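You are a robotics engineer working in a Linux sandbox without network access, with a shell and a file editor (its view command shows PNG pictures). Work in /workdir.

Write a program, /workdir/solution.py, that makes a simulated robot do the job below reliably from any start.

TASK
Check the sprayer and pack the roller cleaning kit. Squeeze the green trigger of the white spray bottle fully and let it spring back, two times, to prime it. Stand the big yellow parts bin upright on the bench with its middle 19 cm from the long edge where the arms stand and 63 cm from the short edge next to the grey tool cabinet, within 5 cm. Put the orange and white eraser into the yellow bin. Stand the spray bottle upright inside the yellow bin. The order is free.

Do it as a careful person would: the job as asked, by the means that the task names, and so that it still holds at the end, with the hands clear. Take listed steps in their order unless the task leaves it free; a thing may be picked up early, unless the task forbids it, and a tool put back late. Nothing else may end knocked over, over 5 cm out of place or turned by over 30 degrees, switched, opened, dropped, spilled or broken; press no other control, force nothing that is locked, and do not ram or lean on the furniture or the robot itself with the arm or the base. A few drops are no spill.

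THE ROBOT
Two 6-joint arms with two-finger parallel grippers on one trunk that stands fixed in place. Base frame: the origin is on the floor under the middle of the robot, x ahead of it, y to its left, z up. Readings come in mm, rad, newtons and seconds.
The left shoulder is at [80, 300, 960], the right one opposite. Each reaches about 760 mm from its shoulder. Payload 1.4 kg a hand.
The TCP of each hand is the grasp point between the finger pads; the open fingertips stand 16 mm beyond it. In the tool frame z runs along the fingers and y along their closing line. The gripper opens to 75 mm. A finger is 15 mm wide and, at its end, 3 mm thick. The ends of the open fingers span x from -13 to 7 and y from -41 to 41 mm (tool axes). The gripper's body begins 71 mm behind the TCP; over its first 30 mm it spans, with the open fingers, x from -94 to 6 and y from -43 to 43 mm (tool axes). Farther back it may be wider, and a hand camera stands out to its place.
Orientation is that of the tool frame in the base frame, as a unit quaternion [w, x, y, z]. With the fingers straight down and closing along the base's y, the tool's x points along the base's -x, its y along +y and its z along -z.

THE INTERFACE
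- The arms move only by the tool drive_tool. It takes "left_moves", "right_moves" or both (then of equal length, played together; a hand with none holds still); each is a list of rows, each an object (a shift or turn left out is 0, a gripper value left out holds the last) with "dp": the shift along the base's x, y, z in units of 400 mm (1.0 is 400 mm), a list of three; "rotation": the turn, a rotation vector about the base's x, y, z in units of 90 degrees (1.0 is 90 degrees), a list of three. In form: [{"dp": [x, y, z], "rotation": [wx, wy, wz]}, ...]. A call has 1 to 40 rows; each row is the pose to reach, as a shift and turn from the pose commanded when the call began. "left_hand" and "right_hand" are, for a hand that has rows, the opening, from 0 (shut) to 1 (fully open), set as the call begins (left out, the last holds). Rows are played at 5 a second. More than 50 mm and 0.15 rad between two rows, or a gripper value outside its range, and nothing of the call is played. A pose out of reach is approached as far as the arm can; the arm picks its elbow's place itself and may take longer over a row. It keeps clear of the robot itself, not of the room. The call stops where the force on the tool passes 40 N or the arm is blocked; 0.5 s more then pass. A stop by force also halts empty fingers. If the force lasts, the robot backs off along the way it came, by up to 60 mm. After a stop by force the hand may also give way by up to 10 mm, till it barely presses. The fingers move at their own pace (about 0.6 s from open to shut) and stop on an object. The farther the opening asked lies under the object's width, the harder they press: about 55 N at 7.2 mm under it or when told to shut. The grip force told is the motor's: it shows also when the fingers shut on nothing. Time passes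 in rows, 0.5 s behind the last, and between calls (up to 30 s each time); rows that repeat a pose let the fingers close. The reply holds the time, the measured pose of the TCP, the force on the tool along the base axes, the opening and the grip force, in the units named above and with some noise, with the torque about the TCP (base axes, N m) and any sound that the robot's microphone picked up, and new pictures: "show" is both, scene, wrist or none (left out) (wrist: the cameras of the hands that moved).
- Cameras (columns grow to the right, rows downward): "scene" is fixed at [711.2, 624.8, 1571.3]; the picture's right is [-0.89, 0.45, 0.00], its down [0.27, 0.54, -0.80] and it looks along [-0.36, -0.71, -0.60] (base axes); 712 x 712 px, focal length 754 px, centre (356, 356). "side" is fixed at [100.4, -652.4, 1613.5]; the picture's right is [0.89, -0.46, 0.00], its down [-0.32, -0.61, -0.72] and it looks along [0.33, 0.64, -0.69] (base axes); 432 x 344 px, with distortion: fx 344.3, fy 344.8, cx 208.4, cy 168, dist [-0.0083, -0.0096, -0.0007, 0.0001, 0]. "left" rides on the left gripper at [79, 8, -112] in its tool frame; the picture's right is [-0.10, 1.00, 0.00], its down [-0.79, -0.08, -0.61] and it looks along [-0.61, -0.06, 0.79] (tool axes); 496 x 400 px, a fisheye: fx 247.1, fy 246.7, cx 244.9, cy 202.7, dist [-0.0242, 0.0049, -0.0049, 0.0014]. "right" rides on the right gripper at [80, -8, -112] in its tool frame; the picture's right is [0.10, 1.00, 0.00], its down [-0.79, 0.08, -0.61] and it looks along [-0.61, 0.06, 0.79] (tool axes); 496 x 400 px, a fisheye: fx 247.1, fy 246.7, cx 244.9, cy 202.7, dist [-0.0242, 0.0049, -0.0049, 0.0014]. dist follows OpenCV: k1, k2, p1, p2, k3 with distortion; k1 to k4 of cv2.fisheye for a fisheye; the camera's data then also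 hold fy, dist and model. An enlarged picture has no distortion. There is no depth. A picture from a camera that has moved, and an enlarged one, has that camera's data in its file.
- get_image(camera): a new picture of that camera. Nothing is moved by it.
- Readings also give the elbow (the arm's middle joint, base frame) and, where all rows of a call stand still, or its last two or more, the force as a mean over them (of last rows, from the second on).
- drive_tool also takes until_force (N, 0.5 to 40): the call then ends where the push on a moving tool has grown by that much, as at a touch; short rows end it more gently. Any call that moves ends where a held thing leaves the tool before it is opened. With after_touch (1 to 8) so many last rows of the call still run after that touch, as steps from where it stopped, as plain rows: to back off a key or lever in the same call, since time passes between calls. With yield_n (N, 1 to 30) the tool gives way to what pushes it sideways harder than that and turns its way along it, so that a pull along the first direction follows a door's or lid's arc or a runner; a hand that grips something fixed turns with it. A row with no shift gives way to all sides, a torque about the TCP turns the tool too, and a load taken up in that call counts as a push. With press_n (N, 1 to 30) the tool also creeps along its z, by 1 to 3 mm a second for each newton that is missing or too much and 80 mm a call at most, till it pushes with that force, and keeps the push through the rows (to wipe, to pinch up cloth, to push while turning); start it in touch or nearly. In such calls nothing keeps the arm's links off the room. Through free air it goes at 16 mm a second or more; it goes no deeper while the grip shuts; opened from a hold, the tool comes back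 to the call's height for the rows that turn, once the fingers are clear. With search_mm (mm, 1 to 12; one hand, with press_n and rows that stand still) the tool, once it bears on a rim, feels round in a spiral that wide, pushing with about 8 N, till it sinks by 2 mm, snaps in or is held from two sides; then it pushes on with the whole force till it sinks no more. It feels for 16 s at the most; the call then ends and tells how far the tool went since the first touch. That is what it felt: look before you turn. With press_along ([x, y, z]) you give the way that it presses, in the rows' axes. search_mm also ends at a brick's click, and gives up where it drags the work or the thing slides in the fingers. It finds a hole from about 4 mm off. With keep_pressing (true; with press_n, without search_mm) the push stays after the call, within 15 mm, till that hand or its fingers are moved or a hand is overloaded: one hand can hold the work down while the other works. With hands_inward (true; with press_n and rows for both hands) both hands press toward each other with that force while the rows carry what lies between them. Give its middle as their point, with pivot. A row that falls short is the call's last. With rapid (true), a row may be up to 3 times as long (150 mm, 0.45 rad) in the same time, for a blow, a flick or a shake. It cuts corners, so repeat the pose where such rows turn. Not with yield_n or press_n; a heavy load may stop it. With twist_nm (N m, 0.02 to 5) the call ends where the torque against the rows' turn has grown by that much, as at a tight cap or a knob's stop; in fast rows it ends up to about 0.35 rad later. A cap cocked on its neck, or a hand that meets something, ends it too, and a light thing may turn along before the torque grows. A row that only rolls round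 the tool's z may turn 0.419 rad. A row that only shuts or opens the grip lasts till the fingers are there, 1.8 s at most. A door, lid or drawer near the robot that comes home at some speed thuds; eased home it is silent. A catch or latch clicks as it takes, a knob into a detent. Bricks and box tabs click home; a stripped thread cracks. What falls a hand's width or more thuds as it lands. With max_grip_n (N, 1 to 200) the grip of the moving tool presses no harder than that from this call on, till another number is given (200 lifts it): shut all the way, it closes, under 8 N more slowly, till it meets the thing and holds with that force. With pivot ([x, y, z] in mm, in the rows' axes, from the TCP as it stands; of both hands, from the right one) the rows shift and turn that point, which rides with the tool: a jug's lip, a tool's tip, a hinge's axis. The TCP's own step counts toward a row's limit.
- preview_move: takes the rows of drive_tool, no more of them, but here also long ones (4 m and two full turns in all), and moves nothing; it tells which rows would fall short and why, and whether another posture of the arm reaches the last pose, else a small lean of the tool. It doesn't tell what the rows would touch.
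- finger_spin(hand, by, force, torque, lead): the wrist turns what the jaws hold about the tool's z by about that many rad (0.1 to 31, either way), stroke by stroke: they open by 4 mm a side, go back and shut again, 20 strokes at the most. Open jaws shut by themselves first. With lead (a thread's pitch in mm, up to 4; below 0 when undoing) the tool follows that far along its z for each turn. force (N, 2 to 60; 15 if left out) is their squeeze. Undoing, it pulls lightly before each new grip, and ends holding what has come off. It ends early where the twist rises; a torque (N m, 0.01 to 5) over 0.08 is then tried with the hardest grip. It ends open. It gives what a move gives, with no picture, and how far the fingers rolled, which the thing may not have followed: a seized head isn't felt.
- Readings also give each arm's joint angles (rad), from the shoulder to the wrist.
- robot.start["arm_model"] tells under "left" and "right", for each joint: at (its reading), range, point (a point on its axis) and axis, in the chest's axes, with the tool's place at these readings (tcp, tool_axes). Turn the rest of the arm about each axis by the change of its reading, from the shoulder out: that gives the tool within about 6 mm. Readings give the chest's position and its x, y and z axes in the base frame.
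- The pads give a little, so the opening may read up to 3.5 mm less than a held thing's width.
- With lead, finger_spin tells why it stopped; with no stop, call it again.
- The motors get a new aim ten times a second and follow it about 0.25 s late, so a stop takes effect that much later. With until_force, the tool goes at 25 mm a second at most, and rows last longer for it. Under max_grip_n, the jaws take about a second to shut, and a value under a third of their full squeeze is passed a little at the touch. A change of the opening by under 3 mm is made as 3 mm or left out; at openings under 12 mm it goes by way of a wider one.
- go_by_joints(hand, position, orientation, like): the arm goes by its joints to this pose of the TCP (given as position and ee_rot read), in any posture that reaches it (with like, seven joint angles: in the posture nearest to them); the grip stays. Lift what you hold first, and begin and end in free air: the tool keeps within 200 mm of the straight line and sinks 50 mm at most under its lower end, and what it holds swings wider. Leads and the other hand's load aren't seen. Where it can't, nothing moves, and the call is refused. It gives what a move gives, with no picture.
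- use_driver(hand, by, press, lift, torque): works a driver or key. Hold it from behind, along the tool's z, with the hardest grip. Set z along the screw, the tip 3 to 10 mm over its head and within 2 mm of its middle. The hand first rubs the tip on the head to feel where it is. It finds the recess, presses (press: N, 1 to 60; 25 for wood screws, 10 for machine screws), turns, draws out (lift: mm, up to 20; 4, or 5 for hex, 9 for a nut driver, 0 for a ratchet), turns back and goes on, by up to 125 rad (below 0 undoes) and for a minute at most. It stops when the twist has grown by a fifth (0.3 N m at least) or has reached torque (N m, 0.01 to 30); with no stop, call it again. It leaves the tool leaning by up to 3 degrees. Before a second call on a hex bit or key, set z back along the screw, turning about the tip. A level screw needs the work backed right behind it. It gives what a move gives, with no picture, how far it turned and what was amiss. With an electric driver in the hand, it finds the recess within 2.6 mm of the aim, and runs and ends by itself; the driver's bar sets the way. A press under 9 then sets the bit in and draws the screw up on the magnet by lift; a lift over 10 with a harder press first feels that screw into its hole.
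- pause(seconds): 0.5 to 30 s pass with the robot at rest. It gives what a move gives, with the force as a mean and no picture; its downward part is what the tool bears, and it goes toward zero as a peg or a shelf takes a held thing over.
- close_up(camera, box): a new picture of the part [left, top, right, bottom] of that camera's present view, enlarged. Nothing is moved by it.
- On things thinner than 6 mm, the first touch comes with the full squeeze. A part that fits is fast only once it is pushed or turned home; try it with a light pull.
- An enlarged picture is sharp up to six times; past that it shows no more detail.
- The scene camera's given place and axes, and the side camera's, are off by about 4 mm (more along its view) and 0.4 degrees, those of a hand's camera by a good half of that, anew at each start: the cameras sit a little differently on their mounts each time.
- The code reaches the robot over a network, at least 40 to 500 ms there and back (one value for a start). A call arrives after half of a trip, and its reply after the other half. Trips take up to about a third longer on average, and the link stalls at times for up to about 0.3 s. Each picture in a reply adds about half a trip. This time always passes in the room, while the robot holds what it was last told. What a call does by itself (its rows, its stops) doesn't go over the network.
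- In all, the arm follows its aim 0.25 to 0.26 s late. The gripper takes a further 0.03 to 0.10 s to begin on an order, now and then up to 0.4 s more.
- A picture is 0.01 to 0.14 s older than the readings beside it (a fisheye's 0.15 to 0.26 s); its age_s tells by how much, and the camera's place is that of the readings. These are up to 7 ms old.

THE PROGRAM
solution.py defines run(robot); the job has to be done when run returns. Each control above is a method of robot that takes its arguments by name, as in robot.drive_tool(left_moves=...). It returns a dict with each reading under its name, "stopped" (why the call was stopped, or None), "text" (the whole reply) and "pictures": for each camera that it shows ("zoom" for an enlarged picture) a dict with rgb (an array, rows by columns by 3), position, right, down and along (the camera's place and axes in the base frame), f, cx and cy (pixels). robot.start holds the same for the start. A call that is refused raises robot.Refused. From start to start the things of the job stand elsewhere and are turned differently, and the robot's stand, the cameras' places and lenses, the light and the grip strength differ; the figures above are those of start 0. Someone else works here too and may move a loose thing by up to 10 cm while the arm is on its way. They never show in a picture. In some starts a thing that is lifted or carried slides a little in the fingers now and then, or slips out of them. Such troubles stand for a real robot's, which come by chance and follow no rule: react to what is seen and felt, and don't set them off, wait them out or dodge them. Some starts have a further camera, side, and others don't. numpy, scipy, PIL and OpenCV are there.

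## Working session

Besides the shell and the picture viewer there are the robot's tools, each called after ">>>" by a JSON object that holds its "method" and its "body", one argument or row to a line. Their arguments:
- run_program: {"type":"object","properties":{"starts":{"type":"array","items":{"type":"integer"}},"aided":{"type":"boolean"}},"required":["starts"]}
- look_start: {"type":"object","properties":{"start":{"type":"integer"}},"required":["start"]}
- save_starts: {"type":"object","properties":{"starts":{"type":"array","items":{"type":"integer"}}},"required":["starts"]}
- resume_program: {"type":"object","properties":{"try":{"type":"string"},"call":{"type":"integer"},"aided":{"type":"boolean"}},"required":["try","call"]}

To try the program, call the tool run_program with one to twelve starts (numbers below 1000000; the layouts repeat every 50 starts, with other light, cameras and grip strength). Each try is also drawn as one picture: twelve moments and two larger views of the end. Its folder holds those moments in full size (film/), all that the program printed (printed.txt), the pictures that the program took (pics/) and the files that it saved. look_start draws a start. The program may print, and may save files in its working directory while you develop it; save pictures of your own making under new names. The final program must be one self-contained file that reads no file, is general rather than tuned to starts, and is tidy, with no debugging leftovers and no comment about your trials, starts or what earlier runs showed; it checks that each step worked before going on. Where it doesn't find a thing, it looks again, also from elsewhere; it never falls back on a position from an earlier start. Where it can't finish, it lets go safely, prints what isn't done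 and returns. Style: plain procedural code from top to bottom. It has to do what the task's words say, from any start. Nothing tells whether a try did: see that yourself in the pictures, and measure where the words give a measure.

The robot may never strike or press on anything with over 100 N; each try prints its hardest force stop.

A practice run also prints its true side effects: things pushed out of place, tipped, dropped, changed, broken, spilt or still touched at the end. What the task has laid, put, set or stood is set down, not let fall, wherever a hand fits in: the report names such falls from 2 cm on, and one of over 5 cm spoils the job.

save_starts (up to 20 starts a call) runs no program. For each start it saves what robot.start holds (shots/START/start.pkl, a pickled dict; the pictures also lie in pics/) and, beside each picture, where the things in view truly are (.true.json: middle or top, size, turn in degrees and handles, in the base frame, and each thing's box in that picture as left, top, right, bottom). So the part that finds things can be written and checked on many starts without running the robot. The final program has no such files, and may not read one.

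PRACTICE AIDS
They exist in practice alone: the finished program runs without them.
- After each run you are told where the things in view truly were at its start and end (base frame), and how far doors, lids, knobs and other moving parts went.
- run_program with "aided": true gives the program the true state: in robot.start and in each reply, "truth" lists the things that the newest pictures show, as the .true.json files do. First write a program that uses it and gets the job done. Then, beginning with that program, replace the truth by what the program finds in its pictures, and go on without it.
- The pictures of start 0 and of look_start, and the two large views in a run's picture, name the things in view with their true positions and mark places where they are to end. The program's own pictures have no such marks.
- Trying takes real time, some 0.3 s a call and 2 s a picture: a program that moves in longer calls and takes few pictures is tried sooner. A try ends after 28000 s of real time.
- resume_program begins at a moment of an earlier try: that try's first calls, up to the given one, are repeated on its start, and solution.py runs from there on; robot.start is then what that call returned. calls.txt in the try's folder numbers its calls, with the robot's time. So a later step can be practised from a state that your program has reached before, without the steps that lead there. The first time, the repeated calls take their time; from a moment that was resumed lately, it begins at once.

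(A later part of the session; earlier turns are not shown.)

```bash
cd /workdir; sed -n 120,176p runs/029_start281/dbg.txt | cut -c1-220; cat runs/029_start281/printed.txt | head -20; cat src/p5_look.py
```

```text
  #37 right bin [507.4 -15.6 865. ] y144 lean [-1.7  1. ] s 0.97 T [519, -28] y-129.0 t0 z860.0
  #38 right bin [505.7 -15.4 866. ] y143 lean [-1.7  1.2] s 0.98 T [519, -28] y-129.0 t0 z860.0
    t162 l [390.  77. 997.] err [-4.1  3.6 -3.2] [ 0.6  0.9 -0.1] lead [ 4. -4.  3.] F [-3.  2. -1.] op 21.1  
  #39 left bin [527.  -16.3 846.9] y142 lean [ 5.2 -2.7] s 0.81 T [519, -28] y-129.0 t0 z860.0
  home_in 6 off [-52.3   6.9  98.2] [2.6 4.8 1.5]
    t165 l [476.  23. 957.] err [-2.3  0.4  0.4] [-0.2 -0.4  0.3] lead [ 2. -0. -0.] F [-6.  3. -1.] op 21.1  
  #40 left bin [525.2 -16.9 847.9] y142 lean [ 5.1 -2.6] s 0.91 T [519, -28] y-129.0 t0 z860.0
  home_in 6 off [-1.1 -1.1  0.2] [-0.2  0.2 -0.3]
    t168 l [477.  21. 885.] err [-2.5  2.1  1.3] [ 0.2  0.1 -0.1] lead [ 3. -2. -1.] F [-4.  3.  0.] op 21.1  
    t170 l [482.  17. 875.] err [ 2.4 -1.1 11.2] [-0.5 -1.  -0.2] lead [ -2.   1. -11.] F [ 0. -1.  4.] op 21.1  
    t172 l [482.  17. 875.] err [ 0.5 -0.1  0.2] [-0.1 -0.1  0.1] lead [-0.  0. -0.] F [0. 0. 1.] op 21.1  
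  #41 REST [ 2.9 -1.2  5.4] T [475, 12] y-39.0 t1 z864.0
    t173 l [483.  17. 875.] err [0.2 0.1 0.1] [0. 0. 0.] lead [-0. -0. -0.] F [0. 0. 0.] op 21.1  
    t175 l [483.  18. 875.]  lead [-0. -0. -0.] F [-0.  1. -0.] op 31.9  
    t177 l [439.  52. 962.] err [-1.5 -0.1 -8.4] [0.5 0.7 0.2] lead [1. 0. 8.] F [ 0. -1. -2.] op 31.9  
    t183 l [ 453.   42. 1052.] err [-1.1  4.1 -2.8] [0.2 0.5 0.3] lead [ 1. -4.  3.] F [-1. -0.  0.] op 31.9  
  #42 left bin [529.7 -18.2 839.1] y142 lean [ 3.7 -2.9] s 0.92 T [519, -28] y-129.0 t0 z860.0
  #43 left eraser [464.5   3.5 838. ] y-39 lean [-2.1 -6.1] s 0.90 T [475, 12] y-39.0 t0 z864.0
eraser in bin frame raw [55.   0.2 -0.7] 179.14925400882174
eraser in bin frame [56.8 -1.   3.5] 179.14925400882174 T [59.4 -3.4]
  #44 right bin [505.9 -15.5 865.7] y144 lean [-1.7  1.1] s 0.98 T [519, -28] y-129.0 t0 z860.0
free spot (-38, -16) 12
easiest sprayer 6.445950730527378 (array([ -6.,   0., 206.]), array([1., 0., 0.]))
easiest sprayer 6.445950730527378 (array([ -6.,   0., 206.]), array([1., 0., 0.]))
    t192 l [ 440.  532. 1068.] err [-0.1 -1.6  2.5] [ 0.   0.1 -0. ] lead [ 0.  2. -2.] F [0. 0. 1.] op 31.9  
    t194 l [ 440.  533. 1069.]  lead [ 0.  1. -3.] F [ 1. -0.  1.] op 68.0  
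  #45 left sprayer [540.7 487.2 847.5] y-29 lean [0.9 6.2] s 0.94 T [509, 488] y151.0 t0 z860.0
  home_in 15 off [15.8  8.5 14. ] [ 0.6 -2.2 -6.4]
    t196 l [ 454.  532. 1053.] err [-3.  -1.6 -0.4] [-0.1  0.2  0. ] lead [3. 2. 0.] F [-2. -3.  0.] op 68.0  
  #46 left sprayer [534.9 488.8 851.9] y-30 lean [2.3 6. ] s 0.94 T [509, 488] y151.0 t0 z860.0
  home_in 15 off [-5.4  3.5 -3.7] [ 1.5  1.2 -0.4]
  home_in 4 off [-3.3  2.2 51.2] [ 1.5  1.2 -0.4]
    t198 l [ 498.  510. 1052.] err [-2.1  1.  -6. ] [-0.8  0.7 -0.1] lead [ 2. -1.  6.] F [-2. -0. -2.] op 68.0  
    t199 l [ 500.  509. 1055.] err [ 0.5 -0.1 -2.7] [-0.1  0.2 -0.3] lead [ 2. -1.  9.] F [-0.  0. -2.] op 68.0  
  #47 left sprayer [536.6 486.4 849.1] y-32 lean [3.3 5.5] s 0.93 T [509, 488] y151.0 t0 z860.0
  home_in 4 off [ 0.1 -0.5  2.2] [0.9 0.9 0.2]
    t201 l [ 528.  489. 1057.] err [-3.  -0.4  2.2] [-0.  -0.5  0.1] lead [ 3.  0. -2.] F [-4. -2. -1.] op 68.0  
    t203 l [ 532.  489. 1055.] err [ 0.3 -0.9  0.1] [0.1 0.  0.1] lead [ 3.  1. -2.] F [-4. -3. -1.] op 68.0  
  #48 SEAT s 0.77 [-1.2 -0.8 -1.7] [ 0.2  4.8 -0.4] grip [1. 0.] T [509, 488] y151.0 t0 z860.0
    t205 l [ 532.  489. 1055.]  lead [ 2.  1. -2.] F [-3. -3.  1.] op 32.5  
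    t207 l [ 531.  487. 1056.] err [-1.2 -1.8  1.1] [ 0.1  0.  -0.6] lead [ 3.  3. 45.] F [ 0.  1. -7.] op 32.5  
    t209 l [ 532.  488. 1084.] err [ 0.1 -1.5 -8.7] [-0.2  0.4 -0.7] lead [-1.  1. 56.] F [ -0.  -0. -11.] op 32.5  
    t211 l [ 532.  488. 1093.] err [-0.3 -0.8 -0.5] [-0.4  0.1 -0.4] lead [-1.  1. 57.] F [  1.   1. -10.] op 32.5  
  #49 SEAT s 0.80 [-3.2 -0.  -2.4] [-0.3  4.6  0.5] grip [1. 0.] T [509, 487] y150.0 t1 z896.0
    t216 l [ 403.  175. 1095.] err [ 0.1 -1.9  2. ] [-0.3 -0.  -0.5] lead [-0.  2. 63.] F [ 3.  1. -7.] op 32.5  
  #50 right bin [505.2 -15.  866.1] y143 lean [-1.7  1.2] s 0.98 T [519, -28] y-129.0 t0 z860.0
  #51 SEAT s 0.69 [-3.7  0.4 -3.1] [-0.1  5.2 -0.3] grip [1. 0.] T [386, 165] y143.0 t5 z901.0
    t223 l [ 561.  -23. 1099.] err [-4.8  3.  -6.4] [1.8 1.5 0.2] lead [ -3.   1. 107.] F [-6.  4. -8.] op 32.5  
  #52 SEAT s 0.65 [-3.9  0.5 -3.3] [-0.   5.3  0.7] grip [1. 0.] T [543, -33] y144.0 t6 z905.0
    t225 l [ 569.  -28. 1099.] err [ 3.4 -2.3 13.6] [-0.9 -1.2  0. ] lead [-7.  4. 94.] F [-0.  0. -5.] op 32.5  
    t227 l [ 566.  -27. 1083.] err [ 0.1 -0.7 -2. ] [-0.3 -0.3 -0.1] lead [-4.  3. 95.] F [ 0.  0. -4.] op 32.5  
    t230 l [ 566.  -27. 1056.] err [ 0.  -1.1 16.6] [-0.6 -1.1 -0.1] lead [-2.  2. 82.] F [-0.  0. -2.] op 32.5  
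    t233 l [ 564.  -28. 1053.] err [-1.1 -0.5 -2.9] [ 0.7  0.1 -0. ] lead [1. 0. 3.] F [-1. -0.  0.] op 32.5  
  #53 REST [-1.1 -1.6 -5.3] T [549, -40] y144.0 t8 z861.0
    t234 l [ 564.  -28. 1053.] err [-0.1 -0.2 -0.1] [-0.  -0.  -0.2] lead [0. 0. 0.] F [-0. -0. -0.] op 32.5  
    t236 l [ 564.  -28. 1052.]  lead [1. 1. 1.] F [ 0.  0. -0.] op 67.5  
  #54 left sprayer [578.  -78.4 848.8] y-39 lean [ 0.6 -0.5] s 0.82 T [554, -69] y145.0 t4 z862.0
Trouble: the sprayer is not where it was seen.
Done: the sprayer is primed and stands, with the eraser, in the bin at its place.

# ---------------------------------------------------------------- looking

def view_of(cell, camera, picture):
    if camera not in cell["arms"]:
        return make_view(picture, cell["gains"][camera])
    tool = tool_now(cell, camera)
    view = make_view(picture, cell["gains"][camera], tool, opening_now(cell, camera))
    view["position"] += tool[:3, :3] @ cell["mounts"][camera]
    return view


def look(cell, camera):
    reply = cell["robot"].get_image(camera=camera)
    note_picture(cell, camera, reply)  #DBG
    return view_of(cell, camera, reply["pictures"][camera])


def look_closely(cell, camera, point, radius):
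    """An enlarged picture of the room round a point; the plain one where that point is not in view."""
    first = cell["first views"][camera]
    if camera in cell["arms"]:
        point = apply(first["tool"] @ np.linalg.inv(tool_now(cell, camera)), point)
    size = np.array(first["rgb"].shape[1::-1])
    centre = project(first, point)
    half = np.clip(radius / pixel_size(first, point) * size / size[1], size / 14, size / 3)
    if (centre < 0).any() or (centre > size).any():
        return look(cell, camera)
    centre = np.clip(centre, half, size - half)
    reply = cell["robot"].close_up(camera=camera, box=[int(edge) for edge in np.r_[centre - half, centre + half]])
    note_picture(cell, camera, reply)  #DBG
    return view_of(cell, camera, reply["pictures"]["zoom"])


def measure_mount(cell, hand):
    """Find how the hand's camera truly sits, from where it shows the open fingertips. Tells whether it did."""
    tool = tool_now(cell, hand)
    view = look_closely(cell, hand, apply(tool, [7, 0, 10]), 48)
    ahead, across = np.meshgrid(np.arange(30, -10, -0.2), np.arange(-55, 55, 0.2), indexing="ij")
    flat = np.stack([np.full_like(ahead, 7.0), across, ahead], axis=-1)
    grey = sample(view["smooth"].mean(2), project(view, apply(tool, flat)))
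    dark = grey < (np.percentile(grey, 2) + np.median(grey)) / 2
    patches = cv2.connectedComponents(dark.astype(np.uint8))[1]
    camera = apply(np.linalg.inv(tool), view["position"])
    rows, gaps = [], []
    for side in (-1, 1):
        roots = patches[-1][dark[-1] & (np.abs(across[-1] - side * 39) < 10)]
        if len(roots) == 0:
            return False
        finger = patches == np.bincount(roots).argmax()
        front = ahead[finger].max()
        seen = np.array([7.0, across[finger & (ahead > front - 1.5)].mean(), front])
        ray = unit(seen - camera)
        rows.append(np.eye(3) - np.outer(ray, ray))
        gaps.append(rows[-1] @ (np.array([7.0, side * (opening_now(cell, hand) / 2 + 1.2), 14.5]) - camera))
    offset = np.linalg.lstsq(np.vstack(rows), np.concatenate(gaps), rcond=None)[0]
    note('mount', offset)  #DBG
    if np.linalg.norm(offset) > 14:
        return False
    cell["mounts"][hand] = cell["mounts"][hand] + offset
    return True


def edge_points(view, lines):
    """Where scan lines on the bench's plane, which run from outside inward, first pass onto the wood."""
    pixels = project(view, lines)
    usable = in_sight(view, pixels.reshape(-1, 2), 1e4).reshape(pixels.shape[:2])
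    wood = sample(view["wood"], pixels) > 0
    plain = ~wood & (sample(view["yellow"], pixels) < 0)
    inside, outside = (np.lib.stride_tricks.sliding_window_view(part & usable, 9, axis=1).all(2)
                       for part in (wood, plain))
    first = inside & (np.cumsum(inside, axis=1) == 1)
    return lines[:, 9:-8][outside[:, :-9] & first[:, 9:]]


def straight_line(points, along):
    """The line, within 15 degrees of along, that most points lie on: a point, its direction, their number."""
    best = np.zeros(len(points), bool)
    for azimuth in heading(along) + np.arange(-15, 15.1, 0.5):
        offsets = points @ direction(azimuth + 90)
        close = np.abs(offsets[:, None] - offsets) < 4
        if len(points) and close.sum(1).max() > best.sum():
            best = close[close.sum(1).argmax()]
    if best.sum() < 8:
        return None
    middle = points[best].mean(0)
    way = np.linalg.svd(points[best] - middle)[2][0]
    return middle, way * np.sign(way @ along), best.sum()


def long_edge_in(view):
    """The bench's edge toward the robot. From outside the wood ends at the lower rim of the top."""
    x, y = np.meshgrid(np.arange(200, 680, 2.0), np.arange(-800, 800, 8.0))
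    line = straight_line(edge_points(view, np.stack([x, y, np.full_like(x, BENCH_Z)], axis=-1)), direction(90))
    if line is None or (line[0] - view["position"]) @ np.cross(line[1], UP) < 0:
        return line
    return on_level(view, project(view, line[0]), BENCH_Z - BENCH_THICKNESS) + UP * BENCH_THICKNESS, *line[1:]


def short_edge_in(view, bench):
    """The bench's right-hand end. bench: a pose on the long edge with x across the bench."""
    y, x = np.meshgrid(np.arange(-1000, -400, 2.0), np.arange(20, 260, 4.0))
    return straight_line(edge_points(view, apply(bench, np.stack([x, y, 0 * x], axis=-1))), bench[:3, 0])


def foot_on(line, point):
    middle, along, _ = line
    return middle + along * ((point - middle) @ along)


def trued(view, seen, known):
    """A hand's picture with its camera put where it must be for a thing seen in it to stand where it is known."""
    change = known @ np.linalg.inv(seen)
    return dict(view, position=apply(change, view["position"]), axes=view["axes"] @ change[:3, :3].T,
                tool=change @ view["tool"])


def spot_with(cell, camera, name, rests):
    """Search one camera's picture for a thing, and then an enlargement. Gives its pose and how well that fits."""
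    model, view = MODELS[name], look(cell, camera)
    pose, score = search(view, model, rests)
    if score > 0.3 and name != "bin":
        view = look_closely(cell, camera, apply(pose, model["middle"]), 2.0 * model["radius"])
        pose, score = best_of([search(view, model, rests), fit(view, model, pose)])
    note_fit(cell, name, view, pose, score)  #DBG
    if pose is not None and view["tool"] is not None:
        pose = levelled(pose, view["tool"][:3, 3])
    return pose, score


def locate(cell, name):
    """Find a thing: with the fixed cameras, and while in doubt with the free hands' cameras from several places.

    A thing that was missed again and again is looked for from elsewhere first.
    """
    ways = [(STANDING, 20), (FALLEN, 60)] if name == "sprayer" else [(STANDING, 60)]
    lookouts = [(camera, None, rests) for rests, _ in ways for camera in cell["fixed cameras"]]
    lookouts += [(hand, tucked(cell, hand, side * azimuth, dip, 240), rests)
                 for rests, dip in ways for azimuth in (-15, -45, 20) for hand, side in (("left", 1), ("right", -1))
                 if cell["holds"][hand] is None]
    pose, score, first = None, 0.0, cell["misses"][name] // 2
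    for camera, lookout, rests in lookouts[first:] + lookouts[:first]:
        if rests is FALLEN and score > 0.7 and is_upright(pose):
            continue
        if lookout is not None:
            travel(cell, camera, lookout)
        pose, score = best_of([(pose, score), spot_with(cell, camera, name, rests)])
        if lookout is not None:
            tuck(cell, camera)
        if score > 0.85:
            break
    if score < 0.7:
        raise Failed(f"the {name} was not found")
    cell["places"][name] = pose
    return pose


def fit_near(view, model, expected, tilt, spin):
    found = fit(view, model, expected, tilt, spin)
    if found[1] > 0.85:
        return found
    return best_of([found, fit(view, model, best_shift(view, model, expected)[1], tilt, spin)])


def glimpse(cell, hand, name, expected, tilt, reach):
    """The pose of a thing near where it is expected, as the hand's camera and readings have it; else None."""
    model = MODELS[name]
    spin, least = (4.0, 0.55) if name == "sprayer" else (15.0, 0.68)
    if name == "bin":
        view = look(cell, hand)
    else:
        view = look_closely(cell, hand, apply(expected, model["middle"]), 1.7 * model["radius"] + 0.3 * reach)
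    pose, score = fit_near(view, model, expected, tilt, spin)
    note_fit(cell, name, view, pose, score)  #DBG
    return pose if score > least and alike(model, pose, expected, reach, 30) else None


def see_from_hand(cell, hand, name, expected, tilt=3.0, reach=60.0):
    pose = glimpse(cell, hand, name, expected, tilt, reach)
    if pose is None:
        cell["misses"][name] += 1
        raise Failed(f"the {name} is not where it was seen")
    return pose


def aim(tool, seen, grip):
    """The readings at which the tool stands at grip (a pose in the thing's frame), the thing being upright.

    A thing that seems to lean shows how the hand is turned against its readings; the way to it is turned back.
    """
    return make_pose((levelled(seen, tool[:3, 3]) @ grip)[:3, 3], (seen @ grip)[:3, :3])


def home_in(cell, hand, name, stops, grip):
    """Close in on a grip, looking and correcting at each stop: a pose in the thing's frame and the mm allowed.

    Gives the readings at which the tool will be at the grip, and notes where the thing stands.
    """
    tool = tool_now(cell, hand)
    seen = see_from_hand(cell, hand, name, cell["places"][name])
    for stop, allowed in stops:
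        for _ in range(3):
            target = aim(tool, seen, stop)
            note('  home_in', allowed, 'off', (np.linalg.inv(tool) @ target)[:3, 3], turn_vector((np.linalg.inv(tool) @ target)[:3, :3]))  #DBG
            if near(tool, target, allowed):
                break
            go(cell, hand, [target], 18, allowed)
            tool = tool_now(cell, hand)
            seen = see_from_hand(cell, hand, name, target @ np.linalg.inv(stop), 1.0, 25)
    cell["places"][name] = levelled(seen, tool[:3, 3])
    return aim(tool, seen, grip)
```

```bash
cd /workdir; cat src/p4_arm.py; cat src/p1_head.py
```

```text
# ---------------------------------------------------------------- arms

JOINTS = [0, 1, 3, 4, 5, 6]  # the readings' third angle is no joint
STIFFNESS = np.array([65.0, 65.0, 60.0, 9.0, 9.0, 9.0])  # N m per rad
MOTORS_SHARE = 0.8  # of a load on an arm that has sunk to rest; friction bears the remainder
DROOP = 3.0  # of a hand under its own weight, beyond what the motors read
SAG = 18.0  # by which a level hand is lower than it is read
SHUT = 0.3  # the opening of empty fingers
HAND_BALLS = np.array([(79, 0, -112, 24), (45, 0, -112, 10), (-43, 0, -100, 36), (-43, 0, -135, 36),
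                       (-43, 0, -170, 36), (-100, 0, -167, 42)]
                      + [(x, y, -68, 20) for x in (-80, -42, -6) for y in (-38, 0, 38)], float)  # x, y, z, radius
FINGER_POINTS = [(x, side * y, z) for x, y, z in ((0, 40, 10), (5, 48, -25), (-30, 45, -25)) for side in (-1, 1)]


class Failed(Exception):
    """A step could not be done."""


def joints_now(cell, hand):
    return np.array(cell["now"][hand + "_joint angles"])[JOINTS]


def tool_now(cell, hand):
    w, x, y, z = cell["now"][hand + "_ee_rot"]
    return make_pose(cell["now"][hand + "_position"], Rotation.from_quat([x, y, z, w]).as_matrix())


def opening_now(cell, hand):
    return cell["now"][hand + "_opening"]


def read_arm(start, hand):
    model = start["arm_model"][hand]
    chest = make_pose(start["chest position"], np.array(start["chest axes"]).T)
    tool = make_pose(model["tcp"], Rotation.from_matrix(np.array(model["tool_axes"]).T).as_matrix())
    return {"at": np.array(model["at"])[JOINTS], "range": np.array(model["range"])[JOINTS],
            "points": apply(chest, np.array(model["point"])[JOINTS]),
            "axes": unit(np.array(model["axis"])[JOINTS]) @ chest[:3, :3].T, "tool": chest @ tool}


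def forward(arm, joints):
    """The tool's pose at these joint angles, with each joint's place and axis."""
    moved, points, axes = np.eye(4), [], []
    turns = Rotation.from_rotvec(arm["axes"] * (joints - arm["at"])[:, None]).as_matrix()
    for point, axis, rotation in zip(arm["points"], arm["axes"], turns):
        points.append(apply(moved, point))
        axes.append(moved[:3, :3] @ axis)
        moved = moved @ make_pose(point - rotation @ point, rotation)
    return moved @ arm["tool"], np.array(points), np.array(axes)


def inverse(arm, target, joints=None):
    """Joint angles that reach the target, and the room left: degrees to a stop or mm to full stretch (-1: none)."""
    low, high = arm["range"].T
    if joints is None:
        swing = np.radians(heading(target[:3, 3] - arm["points"][0])) * arm["axes"][0, 2]
        joints = np.array([swing, 0.3, 1.5, 0.3, 1.57, 0.0])
    for _ in range(30):
        tool, points, axes = forward(arm, joints)
        error = np.r_[target[:3, 3] - tool[:3, 3], 3.5 * turn_vector(target[:3, :3] @ tool[:3, :3].T)]
        if np.linalg.norm(error) < 0.5:
            upper, lower, span = np.linalg.norm(points[[2, 3, 3]] - points[[1, 2, 1]], axis=1)
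            return joints, min(np.degrees(np.minimum(joints - low, high - joints).min()), upper + lower - span)
        slopes = np.vstack([np.cross(axes, tool[:3, 3] - points).T, 200 * axes.T])
        change = slopes.T @ np.linalg.solve(slopes @ slopes.T + 100 * np.eye(6), error)
        joints = np.clip(joints + change / max(1.0, np.abs(change).max() / 0.5), low, high)
    return joints, -1.0


def clearance(arm, joints, obstacles):
    """The least gap of hand and forearm (fingers aside) from the bench and from (model, pose) obstacles."""
    tool, points, _ = forward(arm, joints)
    centres = np.vstack([apply(tool, HAND_BALLS[:, :3]), np.linspace(points[2], points[3], 6)])
    radii = np.r_[HAND_BALLS[:, 3], [38] * 5, 46]
    gaps = [centres[:, 2] - BENCH_Z] + [distance_to(model, pose, centres) for model, pose in obstacles]
    return float((np.min(gaps, axis=0) - radii).min())


def free_room(arm, joints, obstacles):
    """The same as clearance, with the open fingers."""
    fingers = apply(forward(arm, joints)[0], FINGER_POINTS)
    return min(clearance(arm, joints, obstacles), fingers[:, 2].min() - BENCH_Z,
               *(distance_to(model, pose, fingers).min() for model, pose in obstacles))


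def ease(arm, poses, obstacles=()):
    """How much room a run of poses leaves, at the joints' stops and at obstacles: under 0 it is not possible."""
    joints, least = None, np.inf
    for pose in poses:
        joints, slack = inverse(arm, pose, joints)
        least = min(least, slack, clearance(arm, joints, obstacles))
        if slack < 0:
            break
    return least


def between(first, second, part):
    change = turn_vector(second[:3, :3] @ first[:3, :3].T)
    return make_pose(first[:3, 3] + part * (second - first)[:3, 3], turn(part * change) @ first[:3, :3])


def spaced(poses, step):
    """Rows along a run of poses: at most step mm apart, gathering and losing speed smoothly."""
    lengths = [max(np.linalg.norm((b - a)[:3, 3]) / step, 1e-6,
                   np.linalg.norm(turn_vector(b[:3, :3] @ a[:3, :3].T)) / min(7.0, 0.25 * step))
               for a, b in zip(poses, poses[1:])]
    marks = np.r_[0, np.cumsum(lengths)]
    count = int(np.ceil(marks[-1])) + 2 if marks[-1] > 0.5 else 1
    speeds = np.minimum(1.0, np.minimum(np.arange(1, count + 1), np.arange(count, 0, -1)) / 3)
    places = np.interp(np.cumsum(speeds) / speeds.sum() * marks[-1], marks, np.arange(len(poses)))
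    index = np.minimum(places.astype(int), len(poses) - 2)
    return [between(poses[k], poses[k + 1], place - k) for k, place in zip(index, places)]


def braced(arm, pose, load_n):
    """The pose to command so that the soft arm holds this pose under a load."""
    if load_n == 0:
        return pose
    joints = inverse(arm, pose)[0]
    tool, points, axes = forward(arm, joints)
    torques = np.cross(axes, tool[:3, 3] - points)[:, 2] * load_n / 1000
    return forward(arm, joints + torques / STIFFNESS)[0] @ np.linalg.inv(tool) @ pose


def drive(cell, hand, commands):
    """Play a run of commanded poses, as far as the arm reaches. Raises Failed if the robot is stopped."""
    commands = commands + commands[-1:]
    while commands:
        batch, commands, origin = commands[:40], commands[40:], cell["commands"][hand]
        moves = [{"dp": ((row - origin)[:3, 3] / 400).tolist(),
                  "rotation": (turn_vector(row[:3, :3] @ origin[:3, :3].T) / 90).tolist()} for row in batch]
        cell["now"] = cell["robot"].drive_tool(**{hand + "_moves": moves})
        cell["commands"][hand] = batch[-1]
        if cell["now"]["stopped"] or any("out of reach" in reading for reading in cell["now"]):
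            borne = cell["loads"][hand] if opening_now(cell, hand) > SHUT else 0.0
            cell["commands"][hand] = braced(cell["arms"][hand], tool_now(cell, hand), MOTORS_SHARE * borne)
            commands = []
            note('OUT OF REACH', [v for k, v in cell["now"].items() if "out of reach" in k])  #DBG
        note_move(cell, hand, moves[-1])  #DBG
        if cell["now"]["stopped"]:
            raise Failed(f"the {hand} arm was {cell['now']['stopped']}")


def follow(cell, hand, poses, step, keep_lead):
    """Move the tool through the poses. The command's lead over the tool is kept, or fades on the way."""
    rows = [braced(cell["arms"][hand], row, cell["loads"][hand])
            for row in [tool_now(cell, hand)] + spaced([tool_now(cell, hand)] + list(poses), step)]
    command = cell["commands"][hand]
    lead = np.r_[(command - rows[0])[:3, 3], turn_vector(command[:3, :3] @ rows[0][:3, :3].T)]
    parts = np.ones(len(rows)) if keep_lead else np.linspace(1, 0, len(rows))
    cell["target"] = poses[-1]  #DBG
    drive(cell, hand, [nudged(row, part * lead, np.zeros(3)) for row, part in zip(rows, parts)][1:])


def go(cell, hand, poses, step=35.0, within=None):
    """Move the tool through the poses; with within, correct until the readings are that near to the last."""
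    follow(cell, hand, poses, step, near(tool_now(cell, hand), poses[-1], 15))
    for _ in range(4 if within else 0):
        if not near(tool_now(cell, hand), poses[-1], within):
            follow(cell, hand, poses[-1:], step, True)


def bear(cell, hand, load_n):
    """Take up a load without moving; with none, hand all over to what is below and press on nothing."""
    cell["loads"][hand] = load_n
    cell["target"] = tool_now(cell, hand)  #DBG
    drive(cell, hand, spaced([cell["commands"][hand], braced(cell["arms"][hand], tool_now(cell, hand), load_n)], 10))


def set_fingers(cell, hand, opening, rows=5):
    """Open or shut the fingers with the arm at rest. Gives the opening that they come to."""
    cell["now"] = cell["robot"].drive_tool(**{hand + "_moves": [{"dp": [0, 0, 0]}] * rows,
                                              hand + "_hand": opening / 75})
    note_move(cell, hand, None)  #DBG
    return opening_now(cell, hand)


def tucked(cell, hand, azimuth=0.0, dip=55.0, height=210.0, reach=235.0):
    """A pose with the hand drawn back toward its shoulder, clear of all that stands on the bench."""
    foot = cell["arms"][hand]["points"][0] * [1, 1, 0]
    return make_pose(foot + reach * direction(azimuth) + UP * (BENCH_Z + height), hand_axes(azimuth, dip))


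def tuck(cell, hand):
    """Draw the hand back, turned far enough toward the bin's place to see it."""
    azimuth = 0.0 if cell["goal"] is None else 0.6 * bearing(cell, hand, cell["goal"][:3, 3])
    if not near(tool_now(cell, hand), tucked(cell, hand, azimuth), 12):
        travel(cell, hand, tucked(cell, hand, azimuth))


def bearing(cell, hand, point):
    return heading(point - cell["arms"][hand]["points"][0])


def obstacles_but(cell, *names):
    return [(MODELS[name], pose) for name, pose in cell["places"].items() if name not in names + ("eraser",)]


def travel(cell, hand, target, step=40.0, within=None):
    """Go to a pose by the joints, straight or by way of the tucked pose, whichever keeps clear of things."""
    arm, obstacles = cell["arms"][hand], obstacles_but(cell)
    start, (end, slack) = joints_now(cell, hand), inverse(arm, target)
    if slack < 0:
        raise Failed(f"a pose is out of the {hand} arm's reach")
    here, there = (inverse(arm, tucked(cell, hand, bearing(cell, hand, pose[:3, 3])))[0]
                   for pose in (tool_now(cell, hand), target))
    routes = []
    for detour, stations in enumerate(([start, end], [start, there, end], [start, here, there, end])):
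        route = np.vstack([np.linspace(a, b, 11)[1:] for a, b in zip(stations, stations[1:])])
        room = min(35, *(free_room(arm, joints, obstacles) for joints in route))
        routes.append(([forward(arm, joints)[0] for joints in route[:-1]], room - 4 * detour))
    go(cell, hand, best_of(routes)[0] + [target], step, within)


def way_out(cell, hand):
    """Poses from wherever the hand is to the tucked pose: up, aside and back, by the way that brushes things least."""
    arm, tool, obstacles = cell["arms"][hand], tool_now(cell, hand), obstacles_but(cell)
    azimuth, shoulder = bearing(cell, hand, tool[:3, 3]), make_pose(arm["points"][0])
    ways = []
    drawn_in = make_pose(tool[:3, 3], tucked(cell, hand, azimuth)[:3, :3])
    for part, back, early, late in itertools.product((0.3, 0.9), (35, -10), (0, 4, -4), (0, 12, -12, 24, -24)):
        rise = max(0, BENCH_Z + 150 - tool[2, 3]) * UP - back * direction(azimuth)
        raised = np.linalg.inv(shoulder) @ shifted(between(tool, drawn_in, part), rise)
        way = [shoulder @ make_pose([0, 0, 0], turn(UP * swing)) @ raised for swing in (early, early + late)]
        way += [tucked(cell, hand, azimuth + early + late), tucked(cell, hand)]
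        joints, cost = joints_now(cell, hand), abs(early) + abs(late)
        for pose in spaced([tool] + way, 25):
            joints, slack = inverse(arm, pose, joints)
            cost += np.exp((30 - free_room(arm, joints, obstacles)) / 6) + 1000 * (slack < 0)
        ways.append((way, -cost))
    return best_of(ways)[0]
"""Prime the spray bottle and pack it, with the eraser, into the yellow parts bin.

Lengths are in mm and angles in degrees unless a name says otherwise. A pose is a 4 x 4
matrix in the base frame. Things are found by fitting coloured solid models to the pictures.
"""
import itertools

import cv2
import numpy as np
from scipy.spatial import ConvexHull
from scipy.spatial.transform import Rotation

SQUEEZES = 2
GOAL_FROM_LONG_EDGE = 190.0
GOAL_FROM_SHORT_EDGE = 630.0
BENCH_Z = 860.0
BENCH_THICKNESS = 40.0
TRIES = 10
UP = np.array([0.0, 0.0, 1.0])


# ---------------------------------------------------------------- poses

def turn(vector):
    """Rotation matrix of a rotation vector given in degrees."""
    return Rotation.from_rotvec(np.radians(np.asarray(vector, float))).as_matrix()


def turn_vector(matrix):
    return np.degrees(Rotation.from_matrix(matrix).as_rotvec())


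def make_pose(position, axes=np.eye(3)):
    pose = np.eye(4)
    pose[:3, :3] = axes
    pose[:3, 3] = position
    return pose


def shifted(pose, shift):
    return make_pose(pose[:3, 3] + shift, pose[:3, :3])


def backed(pose, distance):
    """A tool pose drawn back along its fingers."""
    return shifted(pose, -distance * pose[:3, 2])


def apply(pose, points):
    return np.asarray(points, float) @ pose[:3, :3].T + pose[:3, 3]


def unit(vectors):
    return vectors / np.maximum(np.linalg.norm(vectors, axis=-1, keepdims=True), 1e-9)


def heading(vector):
    return float(np.degrees(np.arctan2(vector[1], vector[0])))


def direction(azimuth):
    return turn(UP * azimuth)[:, 0]


def wrap(angle, period=360.0):
    return (angle + period / 2) % period - period / 2


def levelled(pose, about):
    """A thing's pose turned about a point by the least that rests it squarely on one of its sides."""
    top = max([*pose[:3, :3].T, *-pose[:3, :3].T], key=lambda axis: axis[2])
    axes = turn(unit(np.cross(top, UP)) * np.degrees(np.arccos(min(top[2], 1.0))))
    return make_pose(about - axes @ about, axes) @ pose


def is_upright(pose):
    return pose[2, 2] > 0.9


def level_gap(first, second):
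    return float(np.linalg.norm((first - second)[:2, 3]))


def near(first, second, allowed):
    """Whether two poses are within so many mm, and as many degrees less a third."""
    return (np.linalg.norm((first - second)[:3, 3]) < allowed
            and np.linalg.norm(turn_vector(first[:3, :3] @ second[:3, :3].T)) < allowed / 1.5)


def best_of(options):
    """The first of the (thing, score) pairs with the highest score."""
    return max(options, key=lambda option: option[1])


def hand_axes(azimuth, dip, roll=0.0):
    """Tool axes with the fingers pointing along azimuth, dip below the horizon."""
    return turn(UP * azimuth) @ turn([0, 90 + dip, 0]) @ turn(UP * roll)
```

```bash
cd /workdir; for d in runs/02[0-9]_*; do if [ -f $d/dbg.txt ]; then echo "$d: $(grep -A5 'REST' $d/dbg.txt | awk '/REST/{r=$0} /left sprayer/{if(r!=""){print r " ||" $0; r=""}}' | sed -E 's/ +/ /g; s/.*REST \[[^]]*\] T/T/; s/#[0-9]+ left sprayer \[[^]]*\] y-?[0-9]+ lean \[[^]]*\]//' | tr '\n' ';')"; fi; done | cut -c1-260
```

```text
runs/022_start20: T [623, 485] y64.0 t2 z859.0 ||  s 0.84 T [627, 484] y64.0 t0 z860.0;T [690, 35] y-10.0 t1 z863.0 ||  s 0.84 T [693, 34] y-10.0 t0 z864.0;
runs/022_start212: T [572, 422] y-35.0 t2 z859.0 ||  s 0.86 T [576, 423] y-35.0 t0 z860.0;T [596, -93] y-39.0 t4 z862.0 ||  s 0.81 T [599, -102] y-39.0 t0 z864.0;
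runs/022_start24: T [507, 568] y166.0 t2 z860.0 ||  s 0.76 T [508, 573] y166.0 t0 z860.0;T [528, -105] y152.0 t5 z862.0 ||  s 0.76 T [529, -117] y151.0 t0 z864.0;
runs/022_start25: T [557, 484] y52.0 t6 z858.0 ||  s 0.81 T [557, 483] y52.0 t7 z858.0;T [548, 481] y68.0 t3 z859.0 ||  s 0.85 T [550, 486] y67.0 t0 z860.0;
runs/022_start29: T [532, 491] y-23.0 t2 z859.0 ||  s 0.86 T [533, 493] y-23.0 t1 z860.0;T [550, -78] y-41.0 t3 z863.0 ||  s 0.82 T [553, -84] y-41.0 t0 z864.0;
runs/022_start73: T [568, 423] y150.0 t2 z859.0 ||  s 0.72 T [571, 427] y150.0 t0 z860.0;T [567, -110] y143.0 t4 z862.0 ||  s 0.71 T [570, -119] y144.0 t0 z864.0;
runs/024_start25: 
runs/025_start25: T [485, 418] y103.0 t4 z858.0 ||  s 0.86 T [488, 423] y103.0 t1 z859.0;
runs/026_start1: T [525, 450] y8.0 t91 z851.0 ||  s 0.87 T [524, 449] y11.0 t91 z855.0;
runs/026_start11: T [578, 417] y60.0 t3 z859.0 ||  s 0.87 T [584, 413] y60.0 t0 z860.0;T [608, -107] y-35.0 t1 z864.0 ||  s 0.84 T [610, -108] y-35.0 t0 z864.0;
runs/026_start14: 
runs/026_start3: T [515, 449] y10.0 t91 z854.0 ||  s 0.91 T [518, 450] y8.0 t91 z855.0;
runs/026_start5: 
runs/026_start8: 
runs/027_start1: 
runs/027_start14: T [525, 421] y-47.0 t3 z859.0 ||  s 0.85 T [531, 421] y-48.0 t0 z860.0;T [588, 429] y-31.0 t1 z860.0 ||  s 0.83 T [589, 431] y-31.0 t0 z860.0;T [610, -95] y-38.0 t3 z863.0 ||  s 0.88 T [616, -90] y-38.0 t0 z864.0;
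runs/027_start15: 
runs/027_start18: 
runs/028_start1: T [524, 426] y-100.0 t3 z859.0 ||  s 0.88 T [528, 424] y-101.0 t1 z860.0;T [577, 427] y-112.0 t9 z857.0 ||  s 0.79 T [579, 430] y-111.0 t9 z857.0;T [585, 424] y-121.0 t2 z860.0 ||  s 0.73 T [585, 427] y-118.0 t0 z860.0;T [598, -91] y153.0 t4 z
runs/028_start15: 
runs/028_start2: T [582, 419] y58.0 t3 z860.0 ||  s 0.89 T [588, 415] y58.0 t0 z860.0;T [603, -125] y-41.0 t3 z863.0 ||  s 0.86 T [607, -125] y-41.0 t1 z864.0;
runs/028_start3: T [592, 411] y136.0 t2 z860.0 ||  s 0.75 T [596, 415] y136.0 t0 z860.0;T [589, 416] y149.0 t1 z860.0 ||  s 0.75 T [591, 416] y148.0 t0 z860.0;T [608, -101] y145.0 t1 z864.0 ||  s 0.71 T [611, -102] y145.0 t0 z864.0;
runs/029_start120: T [630, 481] y64.0 t2 z860.0 ||  s 0.83 T [634, 480] y64.0 t0 z860.0;T [696, 26] y-10.0 t2 z863.0 ||  s 0.81 T [699, 26] y-10.0 t0 z864.0;
runs/029_start256: T [588, 421] y-120.0 t2 z860.0 ||  s 0.76 T [589, 424] y-119.0 t0 z860.0;T [575, -119] y127.0 t4 z863.0 ||  s 0.68 T [584, -117] y126.0 t0 z864.0;
runs/029_start262: T [572, 423] y-35.0 t1 z860.0 ||  s 0.86 T [574, 423] y-34.0 t0 z860.0;T [593, -89] y-39.0 t3 z863.0 ||  s 0.82 T [594, -95] y-39.0 t0 z864.0;
runs/029_start266: T [508, 494] y-23.0 t2 z860.0 ||  s 0.84 T [510, 499] y-23.0 t0 z860.0;T [535, -100] y-36.0 t4 z862.0 ||  s 0.85 T [537, -109] y-35.0 t0 z864.0;
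runs/029_start275: T [552, 481] y72.0 t1 z860.0 ||  s 0.85 T [553, 483] y71.0 t0 z860.0;T [552, -55] y-23.0 t3 z864.0 ||  s 0.86 T [550, -61] y-23.0 t0 z864.0;
runs/029_start277: T [527, 494] y-112.0 t1 z860.0 ||  s 0.74 T [528, 494] y-112.0 t0 z860.0;T [555, -50] y146.0 t4 z862.0 ||  s 0.71 T [565, -47] y144.0 t0 z864.0;
runs/029_start281: T [507, 491] y156.0 t2 z859.0 ||  s 0.80 T [511, 489] y154.0 t0 z860.0;T [549, -40] y144.0 t8 z861.0 ||  s 0.82 T [554, -69] y145.0 t4 z862.0;T [550, -29] y142.0 t2 z863.0 ||  s 0.69 T [554, -28] y142.0 t0 z864.0;
runs/029_start70: T [619, 483] y64.0 t1 z860.0 ||  s 0.85 T [621, 482] y64.0 t0 z860.0;T [684, 25] y-9.0 t1 z863.0 ||  s 0.85 T [687, 24] y-9.0 t0 z864.0;
```

```bash
cd /workdir; cat src/dbg.py
```

```text
import pickle as _pk, time as _tm
_LOG=[]; _ST={}; _MV=[]
np.set_printoptions(precision=1,suppress=True,linewidth=250)
def note(*a):
    with open('dbg.txt','a') as f: print(*a,file=f)
def _truth(r):
    for t in r.get('truth') or []: _ST[t['name']]=t
def _slim(r): return {k:v for k,v in r.items() if k not in('pictures','truth','arm_model','text')}
def note_move(cell,hand,move):
    target=cell.pop('target',None)
    r=cell['now']; _truth(r); tool=tool_now(cell,hand)
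    _MV.append(dict(hand=hand,r=_slim(r),move=move,target=target,load=cell['loads'][hand]))
    e='' if target is None else 'err %s %s'%((tool-target)[:3,3],turn_vector(tool[:3,:3]@target[:3,:3].T))
    note('    t%.0f'%r['time_s'],hand[0],tool[:3,3].round(),e,'lead',(cell['commands'][hand]-tool)[:3,3].round(),'F',np.round(r[hand+'_contact_force']),'op',r[hand+'_opening'],r['stopped'] or '',r.get('heard') or '')
def note_picture(cell,camera,reply):
    _truth(reply); pic=list(reply['pictures'].values())[0]
    _LOG.append(dict(name=camera,gains=cell['gains'][camera],pic=pic,truth=dict(_ST),seen=[t['name'] for t in reply.get('truth') or []],r=_slim(cell['now']),mounts=dict(cell['mounts']),fits=[],loads=dict(cell['loads'])))
_N={'bin':'parts bin','sprayer':'cleaner spray','eraser':'eraser'}
def _ts(name):
    t=_ST.get(_N[name])
    return 'T %s y%s t%s z%s'%([int(c) for c in t['centre'][:2]],t.get('yaw'),t.get('tilt'),t.get('foot_top_z')[0]) if t else ''
def note_fit(cell,name,view,pose,score):
    _LOG[-1]['fits'].append((name,pose,score))
    if pose is None: note('  #%d'%(len(_LOG)-1),_LOG[-1]['name'],name,'none',_ts(name)); return
    u=pose if view['tool'] is None else levelled(pose,view['tool'][:3,3])
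    note('  #%d'%(len(_LOG)-1),_LOG[-1]['name'],name,u[:3,3],'y%.0f'%heading(pose[:3,0]),'lean',pose[:2,2]*57.3,'s %.2f'%score,_ts(name))
def note_look(cell):
    if not _ST: return
    look(cell,'right'); note('  #%d'%(len(_LOG)-1),'look',*[n+' '+_ts(n) for n in _N])
def note_rest(cell,hand,rest):
    if not _ST: return
    look(cell,hand); note('  #%d'%(len(_LOG)-1),'REST',(tool_now(cell,hand)-rest)[:3,3],_ts(cell['holds'][hand]['name']))
def _inbin():
    if 'eraser' not in _ST or 'parts bin' not in _ST: return ''
    b,e=_ST['parts bin'],_ST['eraser']
    return 'T %s'%(turn(UP*(90-b['yaw']))@(np.array(e['centre'])-b['centre']))[:2]
def note_keep(): pass
def note_seat(cell,grip):
    tool=tool_now(cell,'left'); e=tool@np.linalg.inv(grip)
    view=look_closely(cell,'left',apply(e,SPRAYER['middle']),1.9*SPRAYER['radius'])
    p,s=fit_near(view,SPRAYER,e,5,8); _LOG[-1]['fits'].append(('sprayer',p,s))
    rel=np.linalg.inv(e)@p
    note('  #%d'%(len(_LOG)-1),'SEAT s %.2f'%s,apply(rel,[0,0,212])-[0,0,212],turn_vector(rel[:3,:3]),'grip',grip[:2,2].round(),_ts('sprayer'))
def note_end():
    _pk.dump(_LOG,open('log.pkl','wb')); _pk.dump(_MV,open('moves.pkl','wb'))
NOFIXED=False
def note_begin(cell):
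    if NOFIXED: cell["fixed cameras"]=[]
_run=run
def run(robot):
    try: _run(robot)
    finally: note_end()
```

```bash
cd /workdir; cat build.py; python3 build.py; wc -l solution.py; awk 'length>120' solution.py | wc -l; grep -n "note\|DBG\|truth\|pickle\|open(" solution.py; python3 -m pyflakes solution.py 2>/dev/null; python3 - <<'E'
import ast,re
s=open('/workdir/solution.py').read()
t=ast.parse(s)
names=[n.name for n in t.body if isinstance(n,(ast.FunctionDef,ast.ClassDef))]
for n in t.body:
    if isinstance(n,ast.Assign):
        for x in n.targets:
            names+= [y.id for y in ast.walk(x) if isinstance(y,ast.Name)]
for n in names:
    if len(re.findall(r'\b'+n+r'\b',s))<2: print('unused',n)
for f in ast.walk(t):
    if isinstance(f,ast.FunctionDef):
        st={y.id for y in ast.walk(f) if isinstance(y,ast.Name) and isinstance(y.ctx,ast.Store)}|{a.arg for a in f.args.args}
        ld={y.id for y in ast.walk(f) if isinstance(y,ast.Name) and isinstance(y.ctx,ast.Load)}
        u=st-ld-{'_'}
        if u: print(f.name,u)
E
```

```text
import glob,sys,re
dbg=len(sys.argv)>1 and sys.argv[1]=='dbg'
s=''.join(open(f).read() for f in sorted(glob.glob('/workdir/src/p[0-9]*.py')))
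if dbg: s+=open('/workdir/src/dbg.py').read()
else: s=''.join(l for l in s.splitlines(True) if '#DBG' not in l)
s=re.sub(r'\n{4,}','\n\n\n',s).rstrip()+'\n'
open('/workdir/solution.py','w').write(s)
compile(s,'solution.py','exec')
1587 solution.py
0
923:    Gives the readings at which the tool will be at the grip, and notes where the thing stands.
```

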